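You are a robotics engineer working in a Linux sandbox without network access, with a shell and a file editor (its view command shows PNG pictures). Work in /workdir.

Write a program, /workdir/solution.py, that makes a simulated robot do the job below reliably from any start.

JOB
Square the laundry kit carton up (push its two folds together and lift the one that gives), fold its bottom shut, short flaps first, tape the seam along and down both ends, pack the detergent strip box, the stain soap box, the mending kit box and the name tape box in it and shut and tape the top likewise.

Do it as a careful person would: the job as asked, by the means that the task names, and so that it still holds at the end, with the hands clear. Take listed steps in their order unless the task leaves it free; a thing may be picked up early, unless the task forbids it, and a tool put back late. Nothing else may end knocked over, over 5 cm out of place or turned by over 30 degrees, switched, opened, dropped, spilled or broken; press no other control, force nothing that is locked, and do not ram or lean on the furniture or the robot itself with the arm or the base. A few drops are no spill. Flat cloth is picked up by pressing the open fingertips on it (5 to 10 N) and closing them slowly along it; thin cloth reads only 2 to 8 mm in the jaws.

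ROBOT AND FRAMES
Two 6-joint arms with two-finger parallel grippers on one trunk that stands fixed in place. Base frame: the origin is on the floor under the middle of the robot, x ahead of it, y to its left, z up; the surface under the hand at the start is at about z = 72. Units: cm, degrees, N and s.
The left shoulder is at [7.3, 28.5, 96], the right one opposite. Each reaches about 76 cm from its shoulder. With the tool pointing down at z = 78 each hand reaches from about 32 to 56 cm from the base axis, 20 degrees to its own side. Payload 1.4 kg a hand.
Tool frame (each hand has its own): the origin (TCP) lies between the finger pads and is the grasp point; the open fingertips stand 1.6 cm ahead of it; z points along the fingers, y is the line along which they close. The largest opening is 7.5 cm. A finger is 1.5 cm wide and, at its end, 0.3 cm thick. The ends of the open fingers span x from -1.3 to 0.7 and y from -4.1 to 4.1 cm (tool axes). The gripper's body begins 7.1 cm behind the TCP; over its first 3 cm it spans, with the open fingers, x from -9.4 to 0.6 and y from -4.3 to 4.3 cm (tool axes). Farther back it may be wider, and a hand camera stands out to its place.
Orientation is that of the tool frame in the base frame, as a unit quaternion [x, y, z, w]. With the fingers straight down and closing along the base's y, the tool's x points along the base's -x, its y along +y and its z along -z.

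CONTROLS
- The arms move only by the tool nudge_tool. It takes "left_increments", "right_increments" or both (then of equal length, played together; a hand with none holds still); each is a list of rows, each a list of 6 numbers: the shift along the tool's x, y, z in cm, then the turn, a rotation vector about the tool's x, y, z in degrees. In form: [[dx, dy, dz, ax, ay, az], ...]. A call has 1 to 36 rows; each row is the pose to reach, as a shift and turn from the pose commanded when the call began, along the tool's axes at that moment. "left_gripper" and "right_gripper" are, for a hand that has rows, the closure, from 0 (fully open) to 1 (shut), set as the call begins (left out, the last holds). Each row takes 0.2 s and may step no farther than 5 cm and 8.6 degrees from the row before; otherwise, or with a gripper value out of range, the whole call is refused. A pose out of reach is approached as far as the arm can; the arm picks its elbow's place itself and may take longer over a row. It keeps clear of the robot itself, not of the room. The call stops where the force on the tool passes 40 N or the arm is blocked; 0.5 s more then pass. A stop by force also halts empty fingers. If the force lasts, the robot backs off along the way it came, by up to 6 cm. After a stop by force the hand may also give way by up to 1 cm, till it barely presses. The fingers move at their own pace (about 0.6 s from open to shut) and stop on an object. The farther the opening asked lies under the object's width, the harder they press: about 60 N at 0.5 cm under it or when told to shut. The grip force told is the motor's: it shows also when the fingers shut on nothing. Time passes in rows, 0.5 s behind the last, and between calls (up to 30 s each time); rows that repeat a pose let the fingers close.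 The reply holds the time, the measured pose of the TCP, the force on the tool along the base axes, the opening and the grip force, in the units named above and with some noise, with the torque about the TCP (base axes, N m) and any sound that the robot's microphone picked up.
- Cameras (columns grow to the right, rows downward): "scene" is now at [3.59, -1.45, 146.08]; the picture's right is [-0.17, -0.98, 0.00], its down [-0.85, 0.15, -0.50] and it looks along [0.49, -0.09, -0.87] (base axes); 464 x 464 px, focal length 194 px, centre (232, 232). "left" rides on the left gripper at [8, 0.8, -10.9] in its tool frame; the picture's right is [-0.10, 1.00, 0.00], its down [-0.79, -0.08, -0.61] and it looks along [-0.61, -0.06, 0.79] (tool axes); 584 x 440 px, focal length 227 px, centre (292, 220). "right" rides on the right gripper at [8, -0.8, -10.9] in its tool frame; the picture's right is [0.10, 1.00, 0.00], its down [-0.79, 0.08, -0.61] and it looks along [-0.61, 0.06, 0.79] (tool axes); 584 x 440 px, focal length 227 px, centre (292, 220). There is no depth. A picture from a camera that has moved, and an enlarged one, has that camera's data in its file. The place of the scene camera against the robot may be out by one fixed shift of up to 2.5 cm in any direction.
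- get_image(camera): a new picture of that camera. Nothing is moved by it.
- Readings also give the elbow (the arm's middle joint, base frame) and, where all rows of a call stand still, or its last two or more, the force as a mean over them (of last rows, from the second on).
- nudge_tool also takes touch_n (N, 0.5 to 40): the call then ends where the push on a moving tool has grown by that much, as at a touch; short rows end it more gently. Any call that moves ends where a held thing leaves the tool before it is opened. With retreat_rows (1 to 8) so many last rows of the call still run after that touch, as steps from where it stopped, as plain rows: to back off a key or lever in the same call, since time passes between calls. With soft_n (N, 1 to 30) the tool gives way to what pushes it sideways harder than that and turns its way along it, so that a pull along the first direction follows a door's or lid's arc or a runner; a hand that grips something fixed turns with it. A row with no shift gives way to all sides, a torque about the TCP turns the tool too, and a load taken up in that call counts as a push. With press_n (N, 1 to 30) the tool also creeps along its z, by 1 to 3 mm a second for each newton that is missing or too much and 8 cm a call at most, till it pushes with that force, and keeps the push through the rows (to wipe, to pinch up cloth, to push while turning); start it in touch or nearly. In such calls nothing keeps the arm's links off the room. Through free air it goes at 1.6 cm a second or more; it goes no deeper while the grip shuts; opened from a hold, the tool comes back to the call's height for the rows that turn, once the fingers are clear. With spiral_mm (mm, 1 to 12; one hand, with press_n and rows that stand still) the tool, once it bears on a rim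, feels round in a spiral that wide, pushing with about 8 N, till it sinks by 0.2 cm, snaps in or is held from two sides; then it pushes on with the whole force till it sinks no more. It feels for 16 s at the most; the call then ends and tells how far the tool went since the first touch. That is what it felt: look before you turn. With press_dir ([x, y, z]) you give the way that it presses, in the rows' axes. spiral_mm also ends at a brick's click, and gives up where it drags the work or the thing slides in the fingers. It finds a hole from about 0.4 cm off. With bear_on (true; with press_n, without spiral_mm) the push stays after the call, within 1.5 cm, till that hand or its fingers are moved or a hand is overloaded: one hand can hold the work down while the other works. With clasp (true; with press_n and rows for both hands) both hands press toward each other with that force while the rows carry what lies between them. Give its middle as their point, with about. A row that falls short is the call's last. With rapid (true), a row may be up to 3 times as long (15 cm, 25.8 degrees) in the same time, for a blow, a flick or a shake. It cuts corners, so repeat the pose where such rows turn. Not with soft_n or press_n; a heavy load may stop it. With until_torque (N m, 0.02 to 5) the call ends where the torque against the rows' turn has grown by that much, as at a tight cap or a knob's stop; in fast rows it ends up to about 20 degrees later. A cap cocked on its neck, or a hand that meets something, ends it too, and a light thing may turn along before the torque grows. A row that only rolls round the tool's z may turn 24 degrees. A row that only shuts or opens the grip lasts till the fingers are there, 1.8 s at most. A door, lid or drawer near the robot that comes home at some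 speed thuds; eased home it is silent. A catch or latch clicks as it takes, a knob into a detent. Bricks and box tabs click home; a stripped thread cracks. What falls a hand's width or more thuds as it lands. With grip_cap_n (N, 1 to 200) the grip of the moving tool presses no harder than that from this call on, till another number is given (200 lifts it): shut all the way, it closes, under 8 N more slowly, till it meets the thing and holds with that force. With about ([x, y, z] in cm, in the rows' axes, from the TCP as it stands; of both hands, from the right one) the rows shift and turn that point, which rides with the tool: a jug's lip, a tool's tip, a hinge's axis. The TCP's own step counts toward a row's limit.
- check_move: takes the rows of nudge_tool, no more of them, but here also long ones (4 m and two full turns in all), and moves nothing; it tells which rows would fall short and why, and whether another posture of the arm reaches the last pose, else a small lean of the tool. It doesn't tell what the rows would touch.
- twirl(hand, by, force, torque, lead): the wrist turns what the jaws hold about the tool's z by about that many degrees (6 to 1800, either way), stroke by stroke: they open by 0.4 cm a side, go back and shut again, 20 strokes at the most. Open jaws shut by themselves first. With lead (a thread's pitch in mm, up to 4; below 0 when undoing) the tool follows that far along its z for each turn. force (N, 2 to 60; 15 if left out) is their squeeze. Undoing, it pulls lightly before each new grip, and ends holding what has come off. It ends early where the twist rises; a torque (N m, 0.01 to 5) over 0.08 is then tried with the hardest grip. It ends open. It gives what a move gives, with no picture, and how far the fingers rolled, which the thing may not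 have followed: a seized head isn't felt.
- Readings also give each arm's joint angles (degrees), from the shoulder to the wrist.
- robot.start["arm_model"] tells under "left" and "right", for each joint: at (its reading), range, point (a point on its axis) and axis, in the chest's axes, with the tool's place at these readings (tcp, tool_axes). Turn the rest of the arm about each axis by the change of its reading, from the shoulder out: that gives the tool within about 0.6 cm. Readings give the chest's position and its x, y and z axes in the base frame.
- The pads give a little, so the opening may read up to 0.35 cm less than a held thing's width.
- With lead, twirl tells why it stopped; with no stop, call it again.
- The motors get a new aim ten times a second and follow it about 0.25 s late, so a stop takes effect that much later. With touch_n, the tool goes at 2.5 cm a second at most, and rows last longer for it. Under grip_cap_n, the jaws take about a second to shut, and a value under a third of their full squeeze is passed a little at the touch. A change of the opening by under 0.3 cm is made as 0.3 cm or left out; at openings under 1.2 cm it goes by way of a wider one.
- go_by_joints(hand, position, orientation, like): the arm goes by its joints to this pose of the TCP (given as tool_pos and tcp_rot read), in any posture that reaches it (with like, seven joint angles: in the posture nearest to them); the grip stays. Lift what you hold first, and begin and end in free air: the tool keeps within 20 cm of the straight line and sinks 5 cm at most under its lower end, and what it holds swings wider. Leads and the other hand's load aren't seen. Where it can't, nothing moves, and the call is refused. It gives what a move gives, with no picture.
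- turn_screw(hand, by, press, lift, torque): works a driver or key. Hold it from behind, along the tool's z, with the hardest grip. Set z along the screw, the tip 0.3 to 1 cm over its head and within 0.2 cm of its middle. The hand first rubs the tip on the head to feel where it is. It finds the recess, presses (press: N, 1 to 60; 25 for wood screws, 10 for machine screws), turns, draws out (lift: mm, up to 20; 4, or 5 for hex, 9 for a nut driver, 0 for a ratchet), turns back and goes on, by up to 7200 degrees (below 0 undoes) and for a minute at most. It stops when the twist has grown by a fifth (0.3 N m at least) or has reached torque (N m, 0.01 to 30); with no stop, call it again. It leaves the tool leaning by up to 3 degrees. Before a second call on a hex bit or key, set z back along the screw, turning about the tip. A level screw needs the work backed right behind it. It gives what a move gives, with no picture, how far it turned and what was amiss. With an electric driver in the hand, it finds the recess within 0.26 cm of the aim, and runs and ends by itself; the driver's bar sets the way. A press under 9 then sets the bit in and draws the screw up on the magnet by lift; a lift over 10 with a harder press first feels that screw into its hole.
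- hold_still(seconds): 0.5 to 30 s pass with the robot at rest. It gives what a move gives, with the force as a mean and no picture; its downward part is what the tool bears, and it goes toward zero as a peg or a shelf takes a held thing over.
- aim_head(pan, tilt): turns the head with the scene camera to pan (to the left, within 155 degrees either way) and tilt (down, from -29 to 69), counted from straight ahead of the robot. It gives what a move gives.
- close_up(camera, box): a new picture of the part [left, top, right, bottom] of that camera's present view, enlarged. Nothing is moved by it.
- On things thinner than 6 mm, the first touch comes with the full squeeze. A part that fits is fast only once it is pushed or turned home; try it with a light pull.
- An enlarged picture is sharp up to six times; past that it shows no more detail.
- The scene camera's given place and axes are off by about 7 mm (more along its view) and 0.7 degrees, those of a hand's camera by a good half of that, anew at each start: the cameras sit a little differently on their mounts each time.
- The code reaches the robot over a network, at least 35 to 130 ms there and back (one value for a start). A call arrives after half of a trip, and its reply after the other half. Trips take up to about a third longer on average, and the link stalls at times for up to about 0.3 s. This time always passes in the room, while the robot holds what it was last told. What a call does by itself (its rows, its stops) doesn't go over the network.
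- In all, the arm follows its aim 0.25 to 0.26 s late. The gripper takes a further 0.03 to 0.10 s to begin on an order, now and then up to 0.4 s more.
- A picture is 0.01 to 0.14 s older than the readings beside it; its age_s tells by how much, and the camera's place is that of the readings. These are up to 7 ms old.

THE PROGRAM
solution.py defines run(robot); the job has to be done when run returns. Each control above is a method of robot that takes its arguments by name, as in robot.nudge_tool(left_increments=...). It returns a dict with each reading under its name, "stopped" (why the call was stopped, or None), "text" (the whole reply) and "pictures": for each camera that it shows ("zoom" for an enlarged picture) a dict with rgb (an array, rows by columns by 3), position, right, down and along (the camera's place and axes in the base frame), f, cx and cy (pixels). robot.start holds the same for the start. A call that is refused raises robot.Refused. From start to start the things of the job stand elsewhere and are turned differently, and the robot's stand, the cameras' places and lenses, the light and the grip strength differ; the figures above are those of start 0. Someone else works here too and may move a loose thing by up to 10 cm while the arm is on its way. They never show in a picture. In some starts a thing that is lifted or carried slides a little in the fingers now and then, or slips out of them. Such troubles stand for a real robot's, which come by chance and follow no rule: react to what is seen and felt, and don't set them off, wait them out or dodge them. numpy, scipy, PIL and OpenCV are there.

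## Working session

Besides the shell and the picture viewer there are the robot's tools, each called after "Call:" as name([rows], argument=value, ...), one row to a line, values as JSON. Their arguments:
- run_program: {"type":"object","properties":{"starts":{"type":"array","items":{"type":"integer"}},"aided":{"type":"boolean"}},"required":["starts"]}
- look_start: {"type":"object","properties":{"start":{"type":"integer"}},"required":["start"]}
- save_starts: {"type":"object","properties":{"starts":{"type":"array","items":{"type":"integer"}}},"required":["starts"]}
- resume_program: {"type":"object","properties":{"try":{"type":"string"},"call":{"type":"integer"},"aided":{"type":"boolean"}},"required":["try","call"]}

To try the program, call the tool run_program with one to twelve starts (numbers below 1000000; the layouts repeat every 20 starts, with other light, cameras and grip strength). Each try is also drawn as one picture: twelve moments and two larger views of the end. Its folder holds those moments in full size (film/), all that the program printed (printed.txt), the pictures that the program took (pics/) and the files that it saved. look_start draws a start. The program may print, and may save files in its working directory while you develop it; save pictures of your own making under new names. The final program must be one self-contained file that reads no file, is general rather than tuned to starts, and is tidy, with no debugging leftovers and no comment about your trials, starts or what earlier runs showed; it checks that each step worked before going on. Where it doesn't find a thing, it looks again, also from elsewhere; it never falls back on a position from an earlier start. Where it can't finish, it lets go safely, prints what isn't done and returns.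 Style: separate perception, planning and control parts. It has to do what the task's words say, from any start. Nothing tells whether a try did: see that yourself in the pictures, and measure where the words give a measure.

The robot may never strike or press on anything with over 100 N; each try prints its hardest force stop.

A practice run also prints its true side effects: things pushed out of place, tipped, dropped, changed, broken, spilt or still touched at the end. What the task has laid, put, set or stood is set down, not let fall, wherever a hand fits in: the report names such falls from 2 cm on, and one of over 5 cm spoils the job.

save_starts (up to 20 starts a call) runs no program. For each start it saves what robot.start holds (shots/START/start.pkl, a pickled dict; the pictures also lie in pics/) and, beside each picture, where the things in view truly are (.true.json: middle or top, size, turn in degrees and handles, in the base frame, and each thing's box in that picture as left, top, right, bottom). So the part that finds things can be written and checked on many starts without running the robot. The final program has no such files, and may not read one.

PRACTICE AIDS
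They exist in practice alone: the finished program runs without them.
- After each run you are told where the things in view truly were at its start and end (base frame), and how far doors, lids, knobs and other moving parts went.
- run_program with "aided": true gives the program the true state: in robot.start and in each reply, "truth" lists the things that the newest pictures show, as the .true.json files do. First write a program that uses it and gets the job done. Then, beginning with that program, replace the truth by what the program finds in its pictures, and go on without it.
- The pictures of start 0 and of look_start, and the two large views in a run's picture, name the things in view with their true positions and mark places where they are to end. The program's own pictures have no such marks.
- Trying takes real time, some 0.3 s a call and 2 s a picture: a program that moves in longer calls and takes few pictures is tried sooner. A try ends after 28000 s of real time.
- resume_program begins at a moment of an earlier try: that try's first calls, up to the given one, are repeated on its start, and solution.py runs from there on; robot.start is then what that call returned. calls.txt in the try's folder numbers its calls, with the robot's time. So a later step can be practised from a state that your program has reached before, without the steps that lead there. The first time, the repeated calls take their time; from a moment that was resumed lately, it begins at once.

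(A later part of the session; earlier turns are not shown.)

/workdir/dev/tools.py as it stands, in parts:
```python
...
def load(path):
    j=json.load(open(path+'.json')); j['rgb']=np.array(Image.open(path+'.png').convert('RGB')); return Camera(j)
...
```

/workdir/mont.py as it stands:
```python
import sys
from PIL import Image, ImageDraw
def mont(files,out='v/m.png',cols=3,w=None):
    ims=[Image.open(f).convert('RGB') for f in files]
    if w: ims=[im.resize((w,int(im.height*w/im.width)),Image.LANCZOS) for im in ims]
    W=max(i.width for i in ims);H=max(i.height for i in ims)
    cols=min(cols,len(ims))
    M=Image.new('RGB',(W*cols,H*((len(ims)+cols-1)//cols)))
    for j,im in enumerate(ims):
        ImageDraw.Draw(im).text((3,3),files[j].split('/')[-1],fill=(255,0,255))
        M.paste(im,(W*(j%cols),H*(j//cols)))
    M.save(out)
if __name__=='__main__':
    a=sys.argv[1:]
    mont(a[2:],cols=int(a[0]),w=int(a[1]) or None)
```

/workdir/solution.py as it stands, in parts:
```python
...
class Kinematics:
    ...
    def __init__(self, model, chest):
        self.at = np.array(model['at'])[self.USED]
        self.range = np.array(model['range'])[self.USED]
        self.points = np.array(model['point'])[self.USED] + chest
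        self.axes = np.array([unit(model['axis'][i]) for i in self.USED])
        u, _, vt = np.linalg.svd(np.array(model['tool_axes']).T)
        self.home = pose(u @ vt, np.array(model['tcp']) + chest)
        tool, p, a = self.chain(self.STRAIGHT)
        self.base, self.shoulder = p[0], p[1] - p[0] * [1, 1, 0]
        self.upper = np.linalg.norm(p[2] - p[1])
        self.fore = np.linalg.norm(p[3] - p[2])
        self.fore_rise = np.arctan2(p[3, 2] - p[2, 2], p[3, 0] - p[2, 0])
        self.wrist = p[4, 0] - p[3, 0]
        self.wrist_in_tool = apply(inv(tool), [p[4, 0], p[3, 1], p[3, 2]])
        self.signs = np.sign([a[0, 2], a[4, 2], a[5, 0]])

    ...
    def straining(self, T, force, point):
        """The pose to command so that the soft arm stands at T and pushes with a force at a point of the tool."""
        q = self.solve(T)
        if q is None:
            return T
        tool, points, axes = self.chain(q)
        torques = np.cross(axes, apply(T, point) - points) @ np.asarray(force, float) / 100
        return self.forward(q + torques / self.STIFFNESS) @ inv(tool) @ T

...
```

```bash
mkdir -p /workdir/lib; cd /workdir; cat > lib/a_geo.py <<'E'
import itertools
import math
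import re

import cv2
import numpy as np
from scipy.spatial.transform import Rotation

# ======================================================================================
# Geometry (cm, degrees; a pose is a 4 x 4 matrix)
# ======================================================================================

X, Y, Z = np.eye(3)


def unit(v):
    v = np.asarray(v, float)
    return v / np.linalg.norm(v, axis=-1, keepdims=True)


def sin(degrees):
    return math.sin(math.radians(degrees))


def cos(degrees):
    return math.cos(math.radians(degrees))


def wrapped(degrees, period=360.0):
    return (degrees + period / 2) % period - period / 2


def spun(vector):
    """Rotation matrix of a rotation vector."""
    return cv2.Rodrigues(np.radians(np.asarray(vector, float)))[0]


def rot(axis, degrees):
    return spun(np.asarray(axis, float) * degrees)


def rotvec(R):
    return Rotation.from_matrix(R).as_rotvec(degrees=True)


def squared(R):
    """The rotation nearest to a matrix."""
    u, _, vt = np.linalg.svd(R)
    return u @ vt


def pose(R=None, p=(0, 0, 0)):
    T = np.eye(4)
    if R is not None:
        T[:3, :3] = R
    T[:3, 3] = p
    return T


def level(x, y, yaw, z):
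    return pose(rot(Z, yaw), (x, y, z))


def heading(v):
    return math.degrees(math.atan2(v[1], v[0]))


def inv(T):
    return pose(T[:3, :3].T, -T[:3, :3].T @ T[:3, 3])


def apply(T, points):
    return np.asarray(points, float) @ T[:3, :3].T + T[:3, 3]


def shifted(T, v):
    return pose(T[:3, :3], T[:3, 3] + np.asarray(v, float))


def turned(T, axis, degrees, about):
    R, about = rot(axis, degrees), np.asarray(about, float)
    return pose(R, about - R @ about) @ T


def between(A, B, s):
    return pose(A[:3, :3] @ spun(rotvec(A[:3, :3].T @ B[:3, :3]) * s), A[:3, 3] * (1 - s) + B[:3, 3] * s)


def gap(A, B):
    """Distance and angle between two poses."""
    turn = (np.sum(A[:3, :3] * B[:3, :3]) - 1) / 2
    return float(np.linalg.norm(A[:3, 3] - B[:3, 3])), math.degrees(math.acos(min(1.0, max(-1.0, turn))))


# ======================================================================================
# The robot's shape and kinematics
# ======================================================================================

TIP = np.array([-0.3, 0, 1.6])
OPEN = 7.5
FINGER = np.array([[-0.3, 0.2, 1.1, 0.5], [-0.5, 0.5, -1.2, 1.0], [-2.6, 0.7, -2.8, 1.0], [-0.6, 0.9, -4.2, 1.3],
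                   [-5.0, 1.0, -5.0, 1.3], [-8.8, 1.1, -6.8, 1.6], [-0.6, 1.2, -6.8, 1.4]])
PALM = np.array([[-1.8, 2.2, -8.8, 2.3], [-1.8, -2.2, -8.8, 2.3], [-7.0, 2.2, -8.8, 2.3], [-7.0, -2.2, -8.8, 2.3],
                 [-4.4, 0, -12.5, 3.2], [-4.4, 0, -17.0, 3.6], [1.5, 0, -12.5, 1.2], [5.0, 0, -12.5, 1.2],
                 [9.0, 0, -12.3, 2.1]])
FINGER_ENDS = 8
HAND_BALLS = 2 * len(FINGER) + len(PALM)


def hand_balls(opening):
    """Balls (x, y, z, radius) that fill the hand, the fingers' ends first."""
    finger = FINGER + [0, opening / 2, 0, 0]
    return np.vstack([np.stack([finger, finger * [1, -1, 1, 1]], 1).reshape(-1, 4), PALM])


def placed(T, balls):
    centres = balls[:, :3] @ np.swapaxes(T[..., :3, :3], -1, -2) + T[..., None, :3, 3]
    return np.concatenate([centres, np.broadcast_to(balls[:, 3:], centres.shape[:-1] + (1,))], -1)


def tool_down(yaw=0.0, lean=0.0, tilt=0.0):
    """Tool axes pointing down, the fingers leant forward and tilted to the left, then turned by yaw."""
    return rot(Z, yaw) @ rot(X, tilt) @ rot(Y, 180 - lean)


def tip_at(R, p, tip=TIP):
    return pose(R, np.asarray(p, float) - R @ tip)


class Kinematics:
    """One arm in the base frame: yaw, three pitches, wrist yaw and roll. Takes arrays of postures and poses."""
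    USED = [0, 1, 3, 4, 5, 6]
    STRAIGHT = np.array([0.0, 0.0, 90.0, 0.0, 90.0, 0.0])
    STIFFNESS = np.array([3.5, 4.5, 4.5, 0.28, 0.27, 0.13])  # N m per degree

    def __init__(self, model, chest):
        self.range = np.array(model['range'])[self.USED]
        self.anchor(np.array(model['at'])[self.USED], np.array(model['point'])[self.USED] + chest,
                    unit([model['axis'][i] for i in self.USED]),
                    pose(squared(np.array(model['tool_axes']).T), np.array(model['tcp']) + chest))
        self.anchor(self.STRAIGHT, *self.chain(self.STRAIGHT))
        p, a = self.points, self.axes
        self.base, self.shoulder = p[0, :2], np.array([p[1, 0] - p[0, 0], p[1, 2]])
        self.upper, self.fore = (np.linalg.norm((p[i + 1] - p[i])[::2]) for i in (1, 2))
        self.fore_rise = math.atan2(p[3, 2] - p[2, 2], p[3, 0] - p[2, 0])
        self.wrist = p[4, 0] - p[3, 0]
        self.wrist_in_tool = apply(inv(self.home), [p[4, 0], p[3, 1], p[3, 2]])
        self.signs = np.sign([a[0, 2], a[4, 2], a[5, 0]])
        shoulder, elbow, wrist = (np.array([p[i, 0], p[0, 1], p[i, 2]]) for i in (1, 2, 3))
        root = np.array([elbow[0], elbow[1], wrist[2]])
        self.links = [(3, np.array([[*(wrist + self.wrist * X + 5.5 * Z), 3.6], [*(wrist + 2 * X + 2 * Z), 3.8]])),
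                      (2, np.array([[*(wrist + (root - wrist) * s), r]
                                    for s, r in ((0, 4.0), (0.25, 3.6), (0.5, 3.6), (0.75, 3.8), (1, 4.5))])),
                      (1, np.array([[*elbow, 5.0], [*((elbow + shoulder) / 2), 4.0]]))]

    def anchor(self, at, points, axes, home):
        self.at, self.points, self.axes, self.home = at, points, axes, home
        self.skew = np.array([np.cross(np.eye(3), axis) for axis in axes])

    def motions(self, q):
        """How each link has moved from the anchor posture."""
        a = np.radians(np.asarray(q, float) - self.at)[..., None, None]
        R = np.eye(3) + np.sin(a) * self.skew + (1 - np.cos(a)) * (self.skew @ self.skew)
        M = np.zeros(R.shape[:-2] + (4, 4))
        M[..., :3, :3], M[..., :3, 3], M[..., 3, 3] = R, self.points - (R @ self.points[..., None])[..., 0], 1
        for i in range(1, 6):
            M[..., i, :, :] = M[..., i - 1, :, :] @ M[..., i, :, :]
        return M

    def chain(self, q):
        """A point on each joint's axis, the axes and the tool's pose in one posture."""
        M = self.motions(q)
        points = (M[:, :3, :3] @ self.points[..., None])[..., 0] + M[:, :3, 3]
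        return points, (M[:, :3, :3] @ self.axes[..., None])[..., 0], M[5] @ self.home

    def forward(self, q):
        return self.motions(q)[..., 5, :, :] @ self.home

    def solve(self, T):
        """Joint angles (elbow up, limits ignored); not a number where a pose is out of reach."""
        T = np.asarray(T, float)
        w = T[..., :3, :3] @ self.wrist_in_tool + T[..., :3, 3]
        dx, dy = w[..., 0] - self.base[0], w[..., 1] - self.base[1]
        yaw = np.arctan2(dy, dx)
        c, s = np.cos(yaw), np.sin(yaw)
        (xa, xb, xc), (za, zb, zc) = ((c * T[..., 0, i] + s * T[..., 1, i], c * T[..., 1, i] - s * T[..., 0, i],
                                       T[..., 2, i]) for i in (0, 2))
        pitch, side = np.arctan2(-zc, za), np.arcsin(np.clip(zb, -1, 1))
        cp, sp = np.cos(pitch), np.sin(pitch)
        roll = np.arctan2(xb * np.cos(side) - (xa * cp - xc * sp) * np.sin(side), -(xa * sp + xc * cp))
        r, h = np.hypot(dx, dy) - self.wrist * cp - self.shoulder[0], w[..., 2] + self.wrist * sp - self.shoulder[1]
        d = np.hypot(r, h)
        with np.errstate(invalid='ignore'):
            lift = np.arctan2(h, r) + np.arccos((self.upper ** 2 + d * d - self.fore ** 2) / (2 * self.upper * d))
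            lift = (lift + np.pi / 2) % (2 * np.pi) - np.pi / 2
            shoulder = np.pi / 2 - lift
            elbow = self.fore_rise - np.arctan2(h - self.upper * np.sin(lift), r - self.upper * np.cos(lift)) - shoulder
            bend = (pitch - shoulder - elbow + np.pi) % (2 * np.pi) - np.pi
        a, b, c = self.signs
        return self.STRAIGHT + np.degrees(np.stack([a * yaw, shoulder, elbow, bend, b * side, c * roll], -1))

    def margin(self, q):
        """Degrees left to the nearest joint limit or to the stretched elbow."""
        left = np.minimum(np.minimum(q - self.range[:, 0], self.range[:, 1] - q).min(-1), (q[..., 2] - 18) / 1.2)
        return np.nan_to_num(left, nan=-180.0)

    def balls(self, q, opening=0.0, load=None):
        """Balls that fill the hand, the arm and what it holds."""
        M = self.motions(np.nan_to_num(q))
        tool = M[..., 5, :, :] @ self.home
        parts = [placed(tool, hand_balls(opening))] + [placed(M[..., i, :, :], balls) for i, balls in self.links]
        return np.concatenate(parts + ([] if load is None else [placed(tool, load)]), -2)

    def straining(self, T, force, point=TIP):
        """The pose to command so that the soft arm stands at T and pushes with a force at a point of the tool."""
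        q = self.solve(T)
        if np.isnan(q).any():
            return T
        points, axes, tool = self.chain(q)
        torques = np.cross(axes, apply(T, point) - points) @ np.asarray(force, float) / 100
        return self.forward(q + torques / self.STIFFNESS) @ inv(tool) @ T
E
cat > lib/d_room.py <<'E'


# ======================================================================================
# Planning: free space and routes
# ======================================================================================

class Block:
    """An obstacle: a box with a pose and half sizes."""

    def __init__(self, T, half):
        self.T, self.back, self.half = T, inv(T), np.asarray(half, float)

    def distance(self, balls):
        d = np.abs(apply(self.back, balls[..., :3])) - self.half
        outside = np.sqrt((np.maximum(d, 0) ** 2).sum(-1))
        return (outside + np.minimum(d.max(-1), 0) - balls[..., 3]).min(-1)


class Cluster:
    """An obstacle made of balls."""

    def __init__(self, balls):
        self.balls = balls

    def distance(self, balls):
        p, q = balls[..., :3], self.balls[:, :3]
        d = np.sqrt(np.maximum((p * p).sum(-1)[..., None] + (q * q).sum(-1) - 2 * p @ q.T, 0))
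        return ((d - self.balls[:, 3]).min(-1) - balls[..., 3]).min(-1)


def apart(a, b):
    """The least distance between two sets of balls, posture by posture."""
    d = np.linalg.norm(a[..., :, None, :3] - b[..., None, :, :3], axis=-1)
    return (d - a[..., :, None, 3] - b[..., None, :, 3]).min((-1, -2))


PLATFORM = Block(pose(p=[3.25, 0, 86.9]), [12.5, 42.0, 3.0])
MAST = Block(pose(p=[0, 0, 120]), [4, 4, 31])


def fences(board):
    """The arms stay over the board: clear of the walls off its ends and of what stands behind it."""
    slope = pose(rot(Y, 17), [19.5, 0, 0]) @ pose(p=[20, 0, 10])
    return [Block(board @ pose(p=[0, 106, 30]), [150, 50, 100]), Block(board @ pose(p=[0, -106, 30]), [150, 50, 100]),
            Block(board @ slope, [20, 34, 18])]


def room(kin, q, opening=0.0, avoid=(), touch=(), load=None):
    """For postures, the least of: cm to any obstacle, and fifths of the degrees to a joint limit.

    The fingers' ends and the load may meet the board and what is named in `touch`."""
    balls = kin.balls(q, opening, load)
    bulk = balls[..., FINGER_ENDS:balls.shape[-2] - (0 if load is None else len(load)), :]
    least = np.minimum(kin.margin(q) / 5, (bulk[..., 2] - bulk[..., 3]).min(-1) - BOARD_Z + 1)
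    for obstacle in (PLATFORM, MAST, *avoid):
        least = np.minimum(least, obstacle.distance(balls))
    for obstacle in touch:
        least = np.minimum(least, obstacle.distance(bulk) + 1)
    return least


def route(kin, start, goal, opening, avoid, load=None, wanted=3.0):
    """Postures through which an arm gets from start to goal in straight lines of its joints, and the room left."""
    ends = room(kin, np.array([start, goal]), opening, avoid, load=load)
    reach = np.array([0.7, 0.6, 0.5, 0.35, 0.35, 0.2])

    def rate(ways, steps):
        s = np.linspace(0, 1, steps + 1)[1:, None]
        q = np.concatenate([ways[:, i, None] * (1 - s) + ways[:, i + 1, None] * s for i in range(ways.shape[1] - 1)], 1)
        away = [np.linalg.norm((q - end) * reach, axis=-1) for end in (start, goal)]
        needed = np.minimum(wanted, np.minimum(*(e - 0.3 + 0.25 * np.maximum(d - 3, 0) for e, d in zip(ends, away))))
        lack = (needed - room(kin, q, opening, avoid, load=load)).max(1)
        return lack, np.linalg.norm(np.diff(ways, axis=1) * reach, axis=-1).sum(1)

    best = np.array([start, goal])
    lack = rate(best[None], 30)[0][0]
    chance = np.random.default_rng(0)
    for spread in (0.5, 1.0, 1.0, 1.6):
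        if lack <= 0:
            break
        near = np.array([start * 0.85 + goal * 0.15, start * 0.15 + goal * 0.85]) if len(best) == 2 else best[1:3]
        shake = (chance.normal(size=(70, 1, 6)) + chance.normal(size=(70, 2, 6)) * 0.6) * [14, 16, 16, 20, 14, 22]
        vias = np.clip(near + shake * spread, kin.range[:, 0] + 16, kin.range[:, 1] - 16)
        ways = np.concatenate([np.broadcast_to(start, (70, 1, 6)), vias, np.broadcast_to(goal, (70, 1, 6))], 1)
        lacks, lengths = rate(ways, 10)
        i = np.argmin(np.maximum(lacks, 0) * 60 + lengths)
        if lacks[i] < lack:
            best, lack = ways[i], lacks[i]
    return best, wanted - max(lack, 0)


def choose(kin, options, poses_of, opening=0.0, avoid=(), touch=(), load=None, enough=4.0):
    """Options (cost, choice) with their merit and postures, best first; merit is the room left less the cost."""
    q = kin.solve(np.array([poses_of(choice) for _, choice in options]))
    merit = np.full(len(options), -99.0)
    able = kin.margin(q).min(1) > -10
    if able.any():
        merit[able] = np.minimum(room(kin, q[able], opening, avoid, touch, load).min(1), enough)
    order = np.argsort(np.array([cost for cost, _ in options]) - merit)
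    return [(merit[i] - options[i][0], merit[i], options[i][1], q[i]) for i in order]


def choose_pair(kins, ranked, opening=0.0, keep=14):
    """Of both hands' ranked options, the two that leave the most room, also to each other."""
    heads = [[(merit, left, choice, kin.balls(q, opening)) for merit, left, choice, q in options[:keep]]
             for kin, options in zip(kins, ranked)]
    pairs = []
    for a, b in itertools.product(*heads):
        free = apart(a[3], b[3]).min() - 0.5
        pairs.append((min(a[0], b[0], free) + 0.2 * (a[0] + b[0]), min(a[1], b[1], free), a[2], b[2]))
    return max(pairs, key=lambda pair: pair[0])[1:]
E
cat > lib/e_ctl.py <<'E'


# ======================================================================================
# Control
# ======================================================================================

class Failed(Exception):
    """A step could not be done."""


class Arm:
    def __init__(self, side, start):
        self.side = side
        self.kin = Kinematics(start['arm_model'][side], np.array(start['chest position']))
        self.read(start)
        self.aim = self.pose.copy()
        self.load = None

    def read(self, reply):
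        s = self.side
        self.pose = pose(Rotation.from_quat(reply[s + '_tcp_rot']).as_matrix(), reply[s + '_tool_pos'])
        self.force = np.array(reply[s + '_wrist_force'], float)
        self.width = reply[s + '_width']
        self.q = np.array(reply[s + '_joint angles'])[Kinematics.USED]

    @property
    def tip(self):
        return apply(self.pose, TIP)

    def balls(self):
        return self.kin.balls(self.q, self.width, self.load)


class Rig:
    """The robot, commanded by absolute poses."""

    def __init__(self, robot):
        self.robot = robot
        self.left, self.right = Arm('left', robot.start), Arm('right', robot.start)
        self.arms = {'left': self.left, 'right': self.right}
        self.reply = robot.start
        self.heard = []

    def other(self, side):
        return self.right if side == 'left' else self.left

    def call(self, name, **arguments):
        reply = getattr(self.robot, name)(**arguments)
        if 'left_tool_pos' in reply:
            self.reply = reply
            for arm in self.arms.values():
                arm.read(reply)
        if reply.get('heard'):
            self.heard.append(str(reply['heard']))
        return reply

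    def wait(self, seconds):
        self.call('hold_still', seconds=seconds)

    def move(self, left=None, right=None, speed=15.0, spin=35.0, grip=None, hold=0, **options):
        """Run the hands through their waypoints together; returns why it stopped early, or None."""
        paths = {side: [self.arms[side].aim] + (list(way) if isinstance(way, list) else [way])
                 for side, way in (('left', left), ('right', right)) if way is not None}
        legs = max(len(path) for path in paths.values())
        paths = {side: path + [path[-1]] * (legs - len(path)) for side, path in paths.items()}
        rows = {side: [] for side in paths}
        for i in range(1, legs):
            gaps = [gap(path[i - 1], path[i]) for path in paths.values()]
            n = max(1, math.ceil(max(max(d / min(0.2 * speed, 4.8), a / min(0.2 * spin, 8.3)) for d, a in gaps) - 1e-6))
            for side, path in paths.items():
                rows[side] += [between(path[i - 1], path[i], (k + 1) / n) for k in range(n)]
        rows = {side: way + [way[-1]] * hold for side, way in rows.items()}
        total = len(next(iter(rows.values())))
        size = math.ceil(total / math.ceil(total / 36))
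        for first in range(0, total, size):
            why = self.play({side: way[first:first + size] for side, way in rows.items()}, grip or {}, options)
            if why:
                return why
        return None

    def play(self, rows, grip, options):
        arguments = dict(options)
        for side, way in rows.items():
            steps = inv(self.arms[side].aim) @ np.array(way)
            arguments[side + '_increments'] = np.hstack([steps[:, :3, 3], rotvec(steps[:, :3, :3])]).round(3).tolist()
            if side in grip:
                arguments[side + '_gripper'] = float(np.clip(1 - grip[side] / OPEN, 0, 1))
        reply = self.call('nudge_tool', **arguments)
        short = [key for key in reply if 'out of reach' in key]
        for side, way in rows.items():
            arm = self.arms[side]
            if any(side in key for key in short):
                arm.aim = arm.pose.copy()
            elif reply['stopped']:
                arm.aim = self.aim_after_stop(arm, [arm.aim] + way, reply['stopped'])
            else:
                arm.aim = way[-1]
        return reply['stopped'] or (str(reply[short[0]]) if short else None)

    @staticmethod
    def aim_after_stop(arm, rows, why):
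        """After a touch the command lies on the rows, as far along as the tool got; else it lies at the tool."""
        if "on the row's line" not in why:
            return arm.pose.copy()
        last = min(int(re.search(r'row (\d+)', why).group(1)), len(rows) - 1)
        near = [between(rows[i], rows[i + 1], s) for i in range(max(0, last - 4), last) for s in np.linspace(0, 1, 21)]
        return min(near, key=lambda T: np.hypot(*np.multiply(gap(T, arm.pose), (1, 0.1))))

    def servo(self, left=None, right=None, tries=3, within=0.3, limit=22.0, sideways=False, **options):
        """Bring the soft arms to poses by adding their present lag to the command; True when they got there."""
        goals = {side: T for side, T in (('left', left), ('right', right)) if T is not None}
        for _ in range(tries):
            aims = {}
            for side, T in goals.items():
                arm = self.arms[side]
                lag = arm.aim[:3, 3] - arm.pose[:3, 3]
                if sideways:
                    lag[2] = np.clip(lag[2], -0.8, 1.2)
                aims[side] = pose(arm.aim[:3, :3] @ arm.pose[:3, :3].T @ T[:3, :3], T[:3, 3] + lag)
            if self.move(**aims, **options):
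                return False
            misses = [self.arms[side].tip - apply(T, TIP) for side, T in goals.items()]
            if max(np.linalg.norm(miss[:2] if sideways else miss) for miss in misses) < within:
                return True
            if max(np.linalg.norm(self.arms[side].force) for side in goals) > limit:
                break
        return False

    def follow(self, side, postures, goal, **options):
        """Move one arm along straight lines of its joints to a pose."""
        kin, way = self.arms[side].kin, []
        for a, b in zip(postures, postures[1:]):
            way += list(kin.forward(np.linspace(a, b, int(np.abs(b - a).max() / 5.5) + 2)[1:]))
        return self.move(**{side: way[:-1] + [goal]}, **{'speed': 22, 'spin': 42, **options})
E
cat > lib/dbg.py <<'E'


# ---- development aids (not part of the final program)
import pickle, time
np.set_printoptions(precision=2, suppress=True, linewidth=170)
_call, _play = Rig.call, Rig.play
Rig.n = 0; Rig.VERBOSE = False
def call(self, name, **kw):
    self.n += 1
    r = _call(self, name, **kw)
    self.truth = {t['name'].replace('laundry kit carton', 'c'): t for t in r.get('truth') or []} or getattr(self, 'truth', {})
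    return r
def play(self, rows, grip, options):
    for side, way in rows.items():
        k = self.arms[side].kin; q = k.solve(np.array(way)); m = k.margin(q)
        if m.min() < 1: print('!! limit', side, q[m.argmin()])
    why = _play(self, rows, grip, options)
    if self.VERBOSE or (why and 'touch_n' not in options):
        s = f"#{self.n} t={self.reply['t']}"
        for side in rows:
            a = self.arms[side]
            s += f" {side[0].upper()} p={a.pose[:3, 3].round(1).tolist()} e={(a.pose[:3, 3] - a.aim[:3, 3]).round(1).tolist()} F={a.force.tolist()} w={a.width}"
        print(s, self.reply.get('heard', ''), ('STOP ' + why[:150]) if why else '')
    return why
Rig.call, Rig.play = call, play
def keep(g, name, cam, box=None):
    r = g.call('get_image', camera=cam) if box is None else g.call('close_up', camera=cam, box=box)
    p = r['pictures'][cam if box is None else 'zoom']
    cv2.imwrite(name + '.png', np.asarray(p['rgb'])[..., ::-1])
    pickle.dump(dict(pic={k: v for k, v in p.items() if k != 'rgb'}, cam=cam, truth=g.truth, n=g.n, **{s: dict(pose=a.pose, q=a.q, aim=a.aim, width=a.width) for s, a in g.arms.items()}), open(name + '.pkl', 'wb'))
E
cat > lib/x1.py <<'E'
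BOARD_Z=72.9
def run(robot):
    g=Rig(robot); rng=np.random.default_rng(1)
    T={t['name']:t for t in robot.start['truth']}; pickle.dump(T,open('truth.pkl','wb'))
    b=T['black work board']; B=level(*b['centre'][:2],b['yaw']+90,BOARD_Z); F=fences(B)+[Block(B,[20,46,9])]
    at=apply(B,[-1,1,0])
    def go(side,T):
        a=g.arms[side]; w,r=route(a.kin,a.kin.solve(a.aim),a.kin.solve(T),7.5,F+[Cluster(g.other(side).balls())])
        if r<2: print('route',r); return False
        return not g.follow(side,w,T,hold=2)
    def park(side):
        a=g.arms[side]; k=1 if side=='left' else -1
        o=[(-.05*y,(x,y,yaw)) for x in (20,25,30) for y in (20,26,32,38) for yaw in (-30,0,30)]
        f=lambda c:[pose(tool_down(c[2],20),[c[0],k*c[1],102])]
        go(side,f(choose(a.kin,o,f,7.5,F)[0][2])[0])
    park('right'); park('left'); keep(g,'s','scene')
    for side in ('left','right'):
        arm=g.arms[side]; n=0
        while n<12:
            R=tool_down(rng.uniform(-110,110),rng.uniform(-10,45),rng.uniform(-25,25))
            d=R@unit([.2,rng.uniform(-.3,.3),1])
            if d[2]>-.6: continue
            T=pose(R,at+d*(rng.uniform(102,120)-at[2])/d[2]-R@[8,0,-10.9])
            if room(arm.kin,arm.kin.solve(T),7.5,F+[Cluster(g.other(side).balls())])<3.5: continue
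            if go(side,T): keep(g,f'{side[0]}{n}',side); n+=1
        park(side)
E
cat > mk <<'E'
#!/bin/bash
cd /workdir; f=""; for a in "$@"; do f="$f $(ls lib/$a*.py | head -1)"; done; cat $f > solution.py; python3 -c "import ast;ast.parse(open('solution.py').read())"
E
chmod +x mk; ./mk a_ d_ e_ dbg x1
cat > t.py <<'E'
import pickle,time
exec(open('solution.py').read())
d=pickle.load(open('shots/1/start.pkl','rb'))
for s in ('left','right'):
    k=Kinematics(d['arm_model'][s],np.array(d['chest position']))
    q=np.random.default_rng(0).uniform([-60,-20,50,-80,20,-110],[60,60,150,60,160,110],(2000,6))
    t=time.time(); e=np.abs(k.solve(k.forward(q))-q); print(np.median(e,0),np.nanpercentile(e,95,0),time.time()-t, k.range.T)
    t=time.time(); room(k,q,0,fences(level(35,-10,0,72.9))); print(time.time()-t)
E
python3 t.py
```

```text
[0.01 0.   0.01 0.01 0.   0.01] [0.02 0.01 0.02 0.03 0.01 0.02] 0.007237672805786133 [[-148.  -88.    2.  -88.    2. -118.]
 [ 173.  118.  175.   88.  178.  118.]]
0.03663158416748047
[0.01 0.02 0.02 0.01 0.01 0.  ] [0.01 0.04 0.05 0.03 0.01 0.02] 0.003838062286376953 [[-148.  -88.    2.  -88.    2. -118.]
 [ 173.  118.  175.   88.  178.  118.]]
0.029447317123413086
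```

Call:
run_program(starts=[22,38,29], aided=true)

```text
start 22: the program ran to its end; ended at 107 s after 53 calls; force stops 0; side effects: none; picture: runs/065_start22/film.png
truly, at the start (base frame, cm): laundry kit carton middle [34.8, -2.1, 73.1], turned -90.0 degrees; detergent strip box middle [54.9, 22.7, 74.1], turned 0.0 degrees; laundry kit carton inside top [30.4, -2.0, 80.7], turned -90.0 degrees; stain soap box middle [39.9, 16.8, 74.4], turned -84.0 degrees; mending kit box middle [31.0, 20.4, 74.0], turned -87.0 degrees; name tape box middle [33.1, 32.0, 74.1], turned -91.0 degrees; laundry kit carton front bottom flap middle [25.9, -2.0, 73.1], turned to 0.0 degrees (shut 90.0, open 0.0); laundry kit carton left bottom flap middle [26.3, 1.5, 73.7], turned to 0.0 degrees (shut 90.0, open 0.0); laundry kit carton back bottom flap middle [25.8, -17.0, 74.0], turned to 0.0 degrees (shut 90.0, open 0.0); laundry kit carton left wall middle [34.8, 1.4, 73.7], turned to 2.0 degrees (shut 90.0, open 0.0); laundry kit carton back wall middle [34.7, -17.1, 74.0], turned to 178.0 degrees (shut 90.0, open 0.0); black work board middle [35.7, -10.6, 72.4], turned -90.0 degrees; laundry kit carton right bottom flap middle [26.2, -20.5, 73.3], turned to -0.0 degrees (shut 90.0, open 0.0); laundry kit carton right wall middle [34.7, -20.6, 73.3], turned to 2.0 degrees (shut 90.0, open 0.0); laundry kit carton left top flap middle [43.3, 1.4, 73.7], turned to 0.0 degrees (shut 90.0, open 0.0); laundry kit carton front top flap middle [43.7, -2.2, 73.1], turned to 0.0 degrees (shut 90.0, open 0.0)
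truly, at the end (base frame, cm): detergent strip box middle [54.9, 22.7, 74.1], turned 0.0 degrees; laundry kit carton inside top [30.4, -2.0, 80.7], turned -90.0 degrees; stain soap box middle [39.9, 16.8, 74.4], turned -84.0 degrees; mending kit box middle [31.0, 20.4, 74.0], turned -87.0 degrees; name tape box middle [33.1, 32.0, 74.1], turned -91.0 degrees; red tape gun middle [35.8, -43.6, 75.8], turned 0.0 degrees; laundry kit carton right bottom flap middle [26.2, -20.5, 73.3], turned to -0.0 degrees (shut 90.0, open 0.0); laundry kit carton right wall middle [34.7, -20.6, 73.3], turned to 2.0 degrees (shut 90.0, open 0.0); laundry kit carton back bottom flap middle [25.8, -17.0, 74.0], turned to 0.0 degrees (shut 90.0, open 0.0); laundry kit carton back wall middle [34.7, -17.1, 74.0], turned to 178.0 degrees (shut 90.0, open 0.0); laundry kit carton back top flap middle [43.6, -17.1, 74.0], turned to 0.0 degrees (shut 90.0, open 0.0); black work board middle [35.7, -10.6, 72.4], turned -90.0 degrees; laundry kit carton left bottom flap middle [26.3, 1.5, 73.7], turned to 0.0 degrees (shut 90.0, open 0.0); laundry kit carton left wall middle [34.8, 1.4, 73.7], turned to 2.0 degrees (shut 90.0, open 0.0); laundry kit carton left top flap middle [43.3, 1.4, 73.7], turned to 0.0 degrees (shut 90.0, open 0.0)
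truly, parts that move: laundry kit carton front bottom flap turns from 90 (shut) to 0 (open) degrees: 0 at the start, 0 to 0 on the way, 0 at the end; laundry kit carton left bottom flap turns from 90 (shut) to 0 (open) degrees: 0 at the start, 0 to 0 on the way, 0 at the end; laundry kit carton back bottom flap turns from 90 (shut) to 0 (open) degrees: 0 at the start, 0 to 0 on the way, 0 at the end; laundry kit carton left wall turns from 90 (shut) to 0 (open) degrees: 2 at the start, 2 to 2 on the way, 2 at the end; laundry kit carton back wall turns from 90 (shut) to 0 (open) degrees: 178 at the start, 178 to 178 on the way, 178 at the end; laundry kit carton right bottom flap turns from 90 (shut) to 0 (open) degrees: -0 at the start, -0 to -0 on the way, -0 at the end; laundry kit carton right wall turns from 90 (shut) to 0 (open) degrees: 2 at the start, 2 to 2 on the way, 2 at the end; laundry kit carton left top flap turns from 90 (shut) to 0 (open) degrees: 0 at the start, 0 to 0 on the way, 0 at the end

start 38: the program ran to its end; ended at 106 s after 54 calls; force stops 0; side effects: none; picture: runs/065_start38/film.png
truly, at the start (base frame, cm): laundry kit carton middle [39.0, 2.3, 73.1], turned -91.0 degrees; detergent strip box middle [47.8, 25.2, 74.3], turned 122.0 degrees; laundry kit carton inside top [34.5, 2.4, 80.7], turned -91.0 degrees; stain soap box middle [35.4, 25.0, 74.4], turned 117.0 degrees; mending kit box middle [35.3, 35.9, 74.0], turned 173.0 degrees; name tape box middle [27.8, 27.0, 74.1], turned -94.0 degrees; laundry kit carton front bottom flap middle [30.1, 2.4, 73.1], turned to 0.0 degrees (shut 90.0, open 0.0); laundry kit carton back bottom flap middle [29.9, -12.6, 74.0], turned to 0.0 degrees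 (shut 90.0, open 0.0); laundry kit carton left bottom flap middle [30.5, 5.9, 73.7], turned to 0.0 degrees (shut 90.0, open 0.0); laundry kit carton left wall middle [39.0, 5.8, 73.7], turned to 2.0 degrees (shut 90.0, open 0.0); laundry kit carton back wall middle [38.7, -12.7, 74.0], turned to 178.0 degrees (shut 90.0, open 0.0); black work board middle [39.8, -6.2, 72.4], turned -91.0 degrees; laundry kit carton front top flap middle [47.8, 2.2, 73.1], turned to 0.0 degrees (shut 90.0, open 0.0); laundry kit carton left top flap middle [47.5, 5.7, 73.7], turned to 0.0 degrees (shut 90.0, open 0.0); laundry kit carton back top flap middle [47.6, -12.8, 74.0], turned to 0.0 degrees (shut 90.0, open 0.0); red tape gun middle [39.7, -39.2, 75.8], turned -1.0 degrees
truly, at the end (base frame, cm): detergent strip box middle [47.8, 25.2, 74.3], turned 122.0 degrees; laundry kit carton inside top [34.5, 2.4, 80.7], turned -91.0 degrees; stain soap box middle [35.4, 25.0, 74.4], turned 117.0 degrees; mending kit box middle [35.3, 35.9, 74.0], turned 173.0 degrees; name tape box middle [27.8, 27.0, 74.1], turned -94.0 degrees; red tape gun middle [39.7, -39.2, 75.8], turned -1.0 degrees; laundry kit carton right bottom flap middle [30.2, -16.1, 73.3], turned to -0.0 degrees (shut 90.0, open 0.0); laundry kit carton right wall middle [38.7, -16.2, 73.3], turned to 2.0 degrees (shut 90.0, open 0.0); laundry kit carton back bottom flap middle [29.9, -12.6, 74.0], turned to 0.0 degrees (shut 90.0, open 0.0); laundry kit carton back wall middle [38.7, -12.7, 74.0], turned to 178.0 degrees (shut 90.0, open 0.0); laundry kit carton right top flap middle [47.2, -16.3, 73.3], turned to -0.0 degrees (shut 90.0, open 0.0); laundry kit carton back top flap middle [47.6, -12.8, 74.0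], turned to 0.0 degrees (shut 90.0, open 0.0); laundry kit carton left bottom flap middle [30.5, 5.9, 73.7], turned to 0.0 degrees (shut 90.0, open 0.0); laundry kit carton left wall middle [39.0, 5.8, 73.7], turned to 2.0 degrees (shut 90.0, open 0.0)
truly, parts that move: laundry kit carton front bottom flap turns from 90 (shut) to 0 (open) degrees: 0 at the start, 0 to 0 on the way, 0 at the end; laundry kit carton back bottom flap turns from 90 (shut) to 0 (open) degrees: 0 at the start, 0 to 0 on the way, 0 at the end; laundry kit carton left bottom flap turns from 90 (shut) to 0 (open) degrees: 0 at the start, 0 to 0 on the way, 0 at the end; laundry kit carton left wall turns from 90 (shut) to 0 (open) degrees: 2 at the start, 2 to 2 on the way, 2 at the end; laundry kit carton back wall turns from 90 (shut) to 0 (open) degrees: 178 at the start, 178 to 178 on the way, 178 at the end; laundry kit carton front top flap turns from 90 (shut) to 0 (open) degrees: 0 at the start, 0 to 0 on the way, 0 at the end; laundry kit carton left top flap turns from 90 (shut) to 0 (open) degrees: 0 at the start, 0 to 0 on the way, 0 at the end; laundry kit carton back top flap turns from 90 (shut) to 0 (open) degrees: 0 at the start, 0 to 0 on the way, 0 at the end

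start 29: the program ran to its end; ended at 98 s after 53 calls; force stops 0; side effects: none; picture: runs/065_start29/film.png
truly, at the start (base frame, cm): detergent strip box middle [61.3, -19.2, 74.3], turned -7.0 degrees; laundry kit carton inside top [32.6, -18.3, 80.7], turned -135.0 degrees; stain soap box middle [55.6, 2.4, 74.4], turned -75.0 degrees; mending kit box middle [40.7, -3.8, 74.0], turned 131.0 degrees; name tape box middle [45.0, 4.0, 74.1], turned -138.0 degrees; laundry kit carton back wall middle [25.2, -32.1, 74.0], turned to 178.0 degrees (shut 90.0, open 0.0); black work board middle [30.5, -28.2, 72.4], turned -135.0 degrees; laundry kit carton left bottom flap middle [32.3, -13.0, 73.7], turned to 0.0 degrees (shut 90.0, open 0.0); laundry kit carton back bottom flap middle [18.9, -25.8, 74.0], turned to 0.0 degrees (shut 90.0, open 0.0); laundry kit carton back top flap middle [31.5, -38.3, 74.0], turned to 0.0 degrees (shut 90.0, open 0.0); laundry kit carton left wall middle [38.3, -19.0, 73.7], turned to 2.0 degrees (shut 90.0, open 0.0); laundry kit carton front bottom flap middle [29.5, -15.2, 73.1], turned to 0.0 degrees (shut 90.0, open 0.0); laundry kit carton front top flap middle [42.1, -27.7, 73.1], turned to 0.0 degrees (shut 90.0, open 0.0); laundry kit carton left top flap middle [44.3, -25.0, 73.7], turned to 0.0 degrees (shut 90.0, open 0.0); carton leaflet middle [50.9, -55.4, 85.3], turned -144.0 degrees; red tape gun middle [7.5, -51.8, 75.8], turned -45.0 degrees
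truly, at the end (base frame, cm): detergent strip box middle [61.3, -19.2, 74.3], turned -7.0 degrees; laundry kit carton inside top [32.6, -18.3, 80.7], turned -135.0 degrees; stain soap box middle [55.6, 2.4, 74.4], turned -75.0 degrees; mending kit box middle [40.7, -3.8, 74.0], turned 131.0 degrees; name tape box middle [45.0, 4.0, 74.1], turned -138.0 degrees; laundry kit carton back top flap middle [31.5, -38.3, 74.0], turned to 0.0 degrees (shut 90.0, open 0.0); laundry kit carton back wall middle [25.2, -32.1, 74.0], turned to 178.0 degrees (shut 90.0, open 0.0); black work board middle [30.5, -28.2, 72.4], turned -135.0 degrees; laundry kit carton back bottom flap middle [18.9, -25.8, 74.0], turned to 0.0 degrees (shut 90.0, open 0.0); laundry kit carton front top flap middle [42.1, -27.7, 73.1], turned to 0.0 degrees (shut 90.0, open 0.0); carton leaflet middle [50.9, -55.4, 85.3], turned -144.0 degrees; laundry kit carton left top flap middle [44.3, -25.0, 73.7], turned to 0.0 degrees (shut 90.0, open 0.0); laundry kit carton left wall middle [38.3, -19.0, 73.7], turned to 2.0 degrees (shut 90.0, open 0.0); red tape gun middle [7.5, -51.8, 75.8], turned -45.0 degrees; laundry kit carton front bottom flap middle [29.5, -15.2, 73.1], turned to 0.0 degrees (shut 90.0, open 0.0); laundry kit carton left bottom flap middle [32.3, -13.0, 73.7], turned to 0.0 degrees (shut 90.0, open 0.0)
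truly, parts that move: laundry kit carton back wall turns from 90 (shut) to 0 (open) degrees: 178 at the start, 178 to 178 on the way, 178 at the end; laundry kit carton left bottom flap turns from 90 (shut) to 0 (open) degrees: 0 at the start, 0 to 0 on the way, 0 at the end; laundry kit carton back bottom flap turns from 90 (shut) to 0 (open) degrees: 0 at the start, 0 to 0 on the way, 0 at the end; laundry kit carton back top flap turns from 90 (shut) to 0 (open) degrees: 0 at the start, 0 to 0 on the way, 0 at the end; laundry kit carton left wall turns from 90 (shut) to 0 (open) degrees: 2 at the start, 2 to 2 on the way, 2 at the end; laundry kit carton front bottom flap turns from 90 (shut) to 0 (open) degrees: 0 at the start, 0 to 0 on the way, 0 at the end; laundry kit carton front top flap turns from 90 (shut) to 0 (open) degrees: 0 at the start, 0 to 0 on the way, 0 at the end; laundry kit carton left top flap turns from 90 (shut) to 0 (open) degrees: 0 at the start, 0 to 0 on the way, 0 at the end
```

```bash
cd /workdir; python3 mont.py 4 480 runs/065_start38/{l0,l1,l2,l3,r0,r1,r2,r3}.png runs/065_start29/{l0,l1,r0,r1}.png
```

```text
(no output)
```

View /workdir/v/m.png

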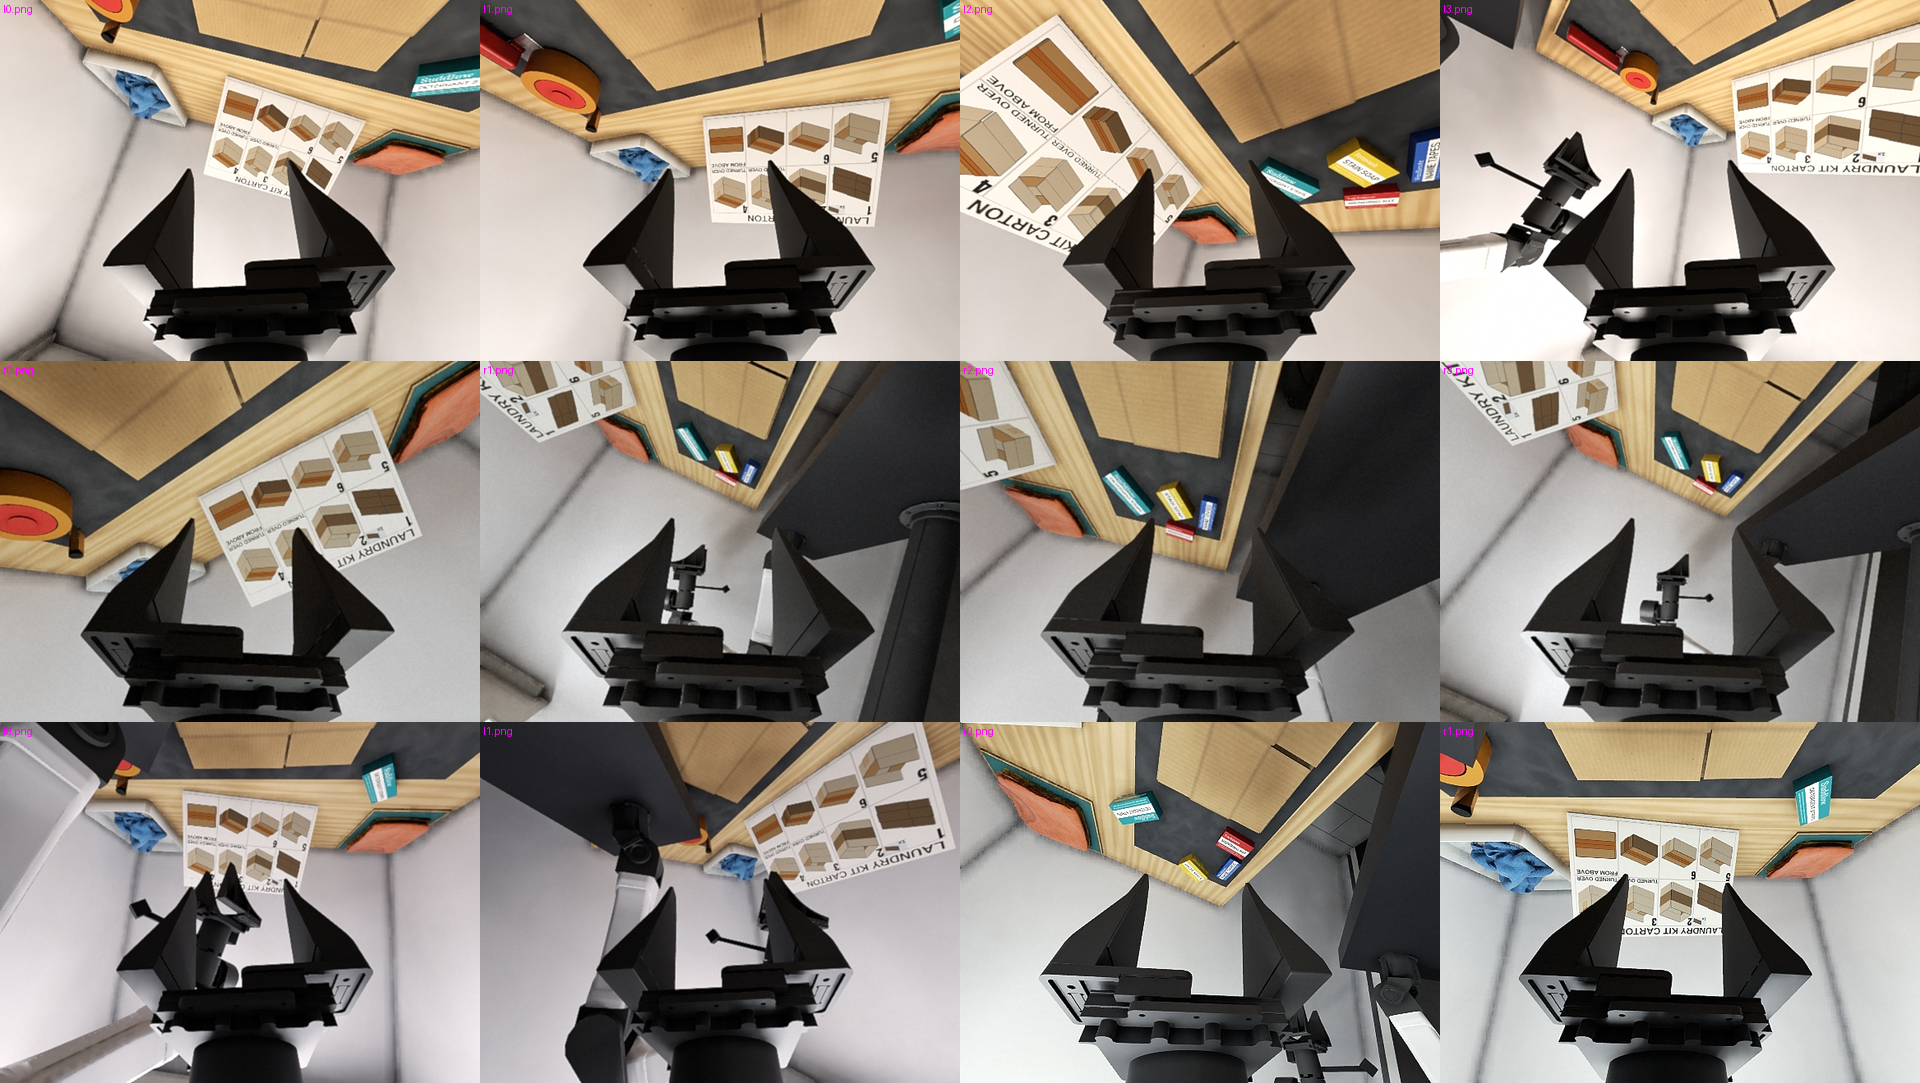

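```bash
cd /workdir; sed -i 's/d=R@unit(\[.2,rng.uniform(-.3,.3),1\])/d=R@unit([-.38,rng.uniform(-.2,.2),1])/; s/if d\[2\]>-.6/if d[2]>-.55/; s/rng.uniform(102,120)/rng.uniform(100,122)/; s/while n<12/while n<14/' lib/x1.py; ./mk a_ d_ e_ dbg x1; python3 - <<'E'
import json
for t in json.load(open('/workdir/shots/18/pics/000_scene.true.json')):
    if 'carton' in t['name']: print({k:v for k,v in t.items() if k not in('box',)})
E
```

```text
Traceback (most recent call last):
  File "<stdin>", line 3, in <module>
TypeError: string indices must be integers, not 'str'
```

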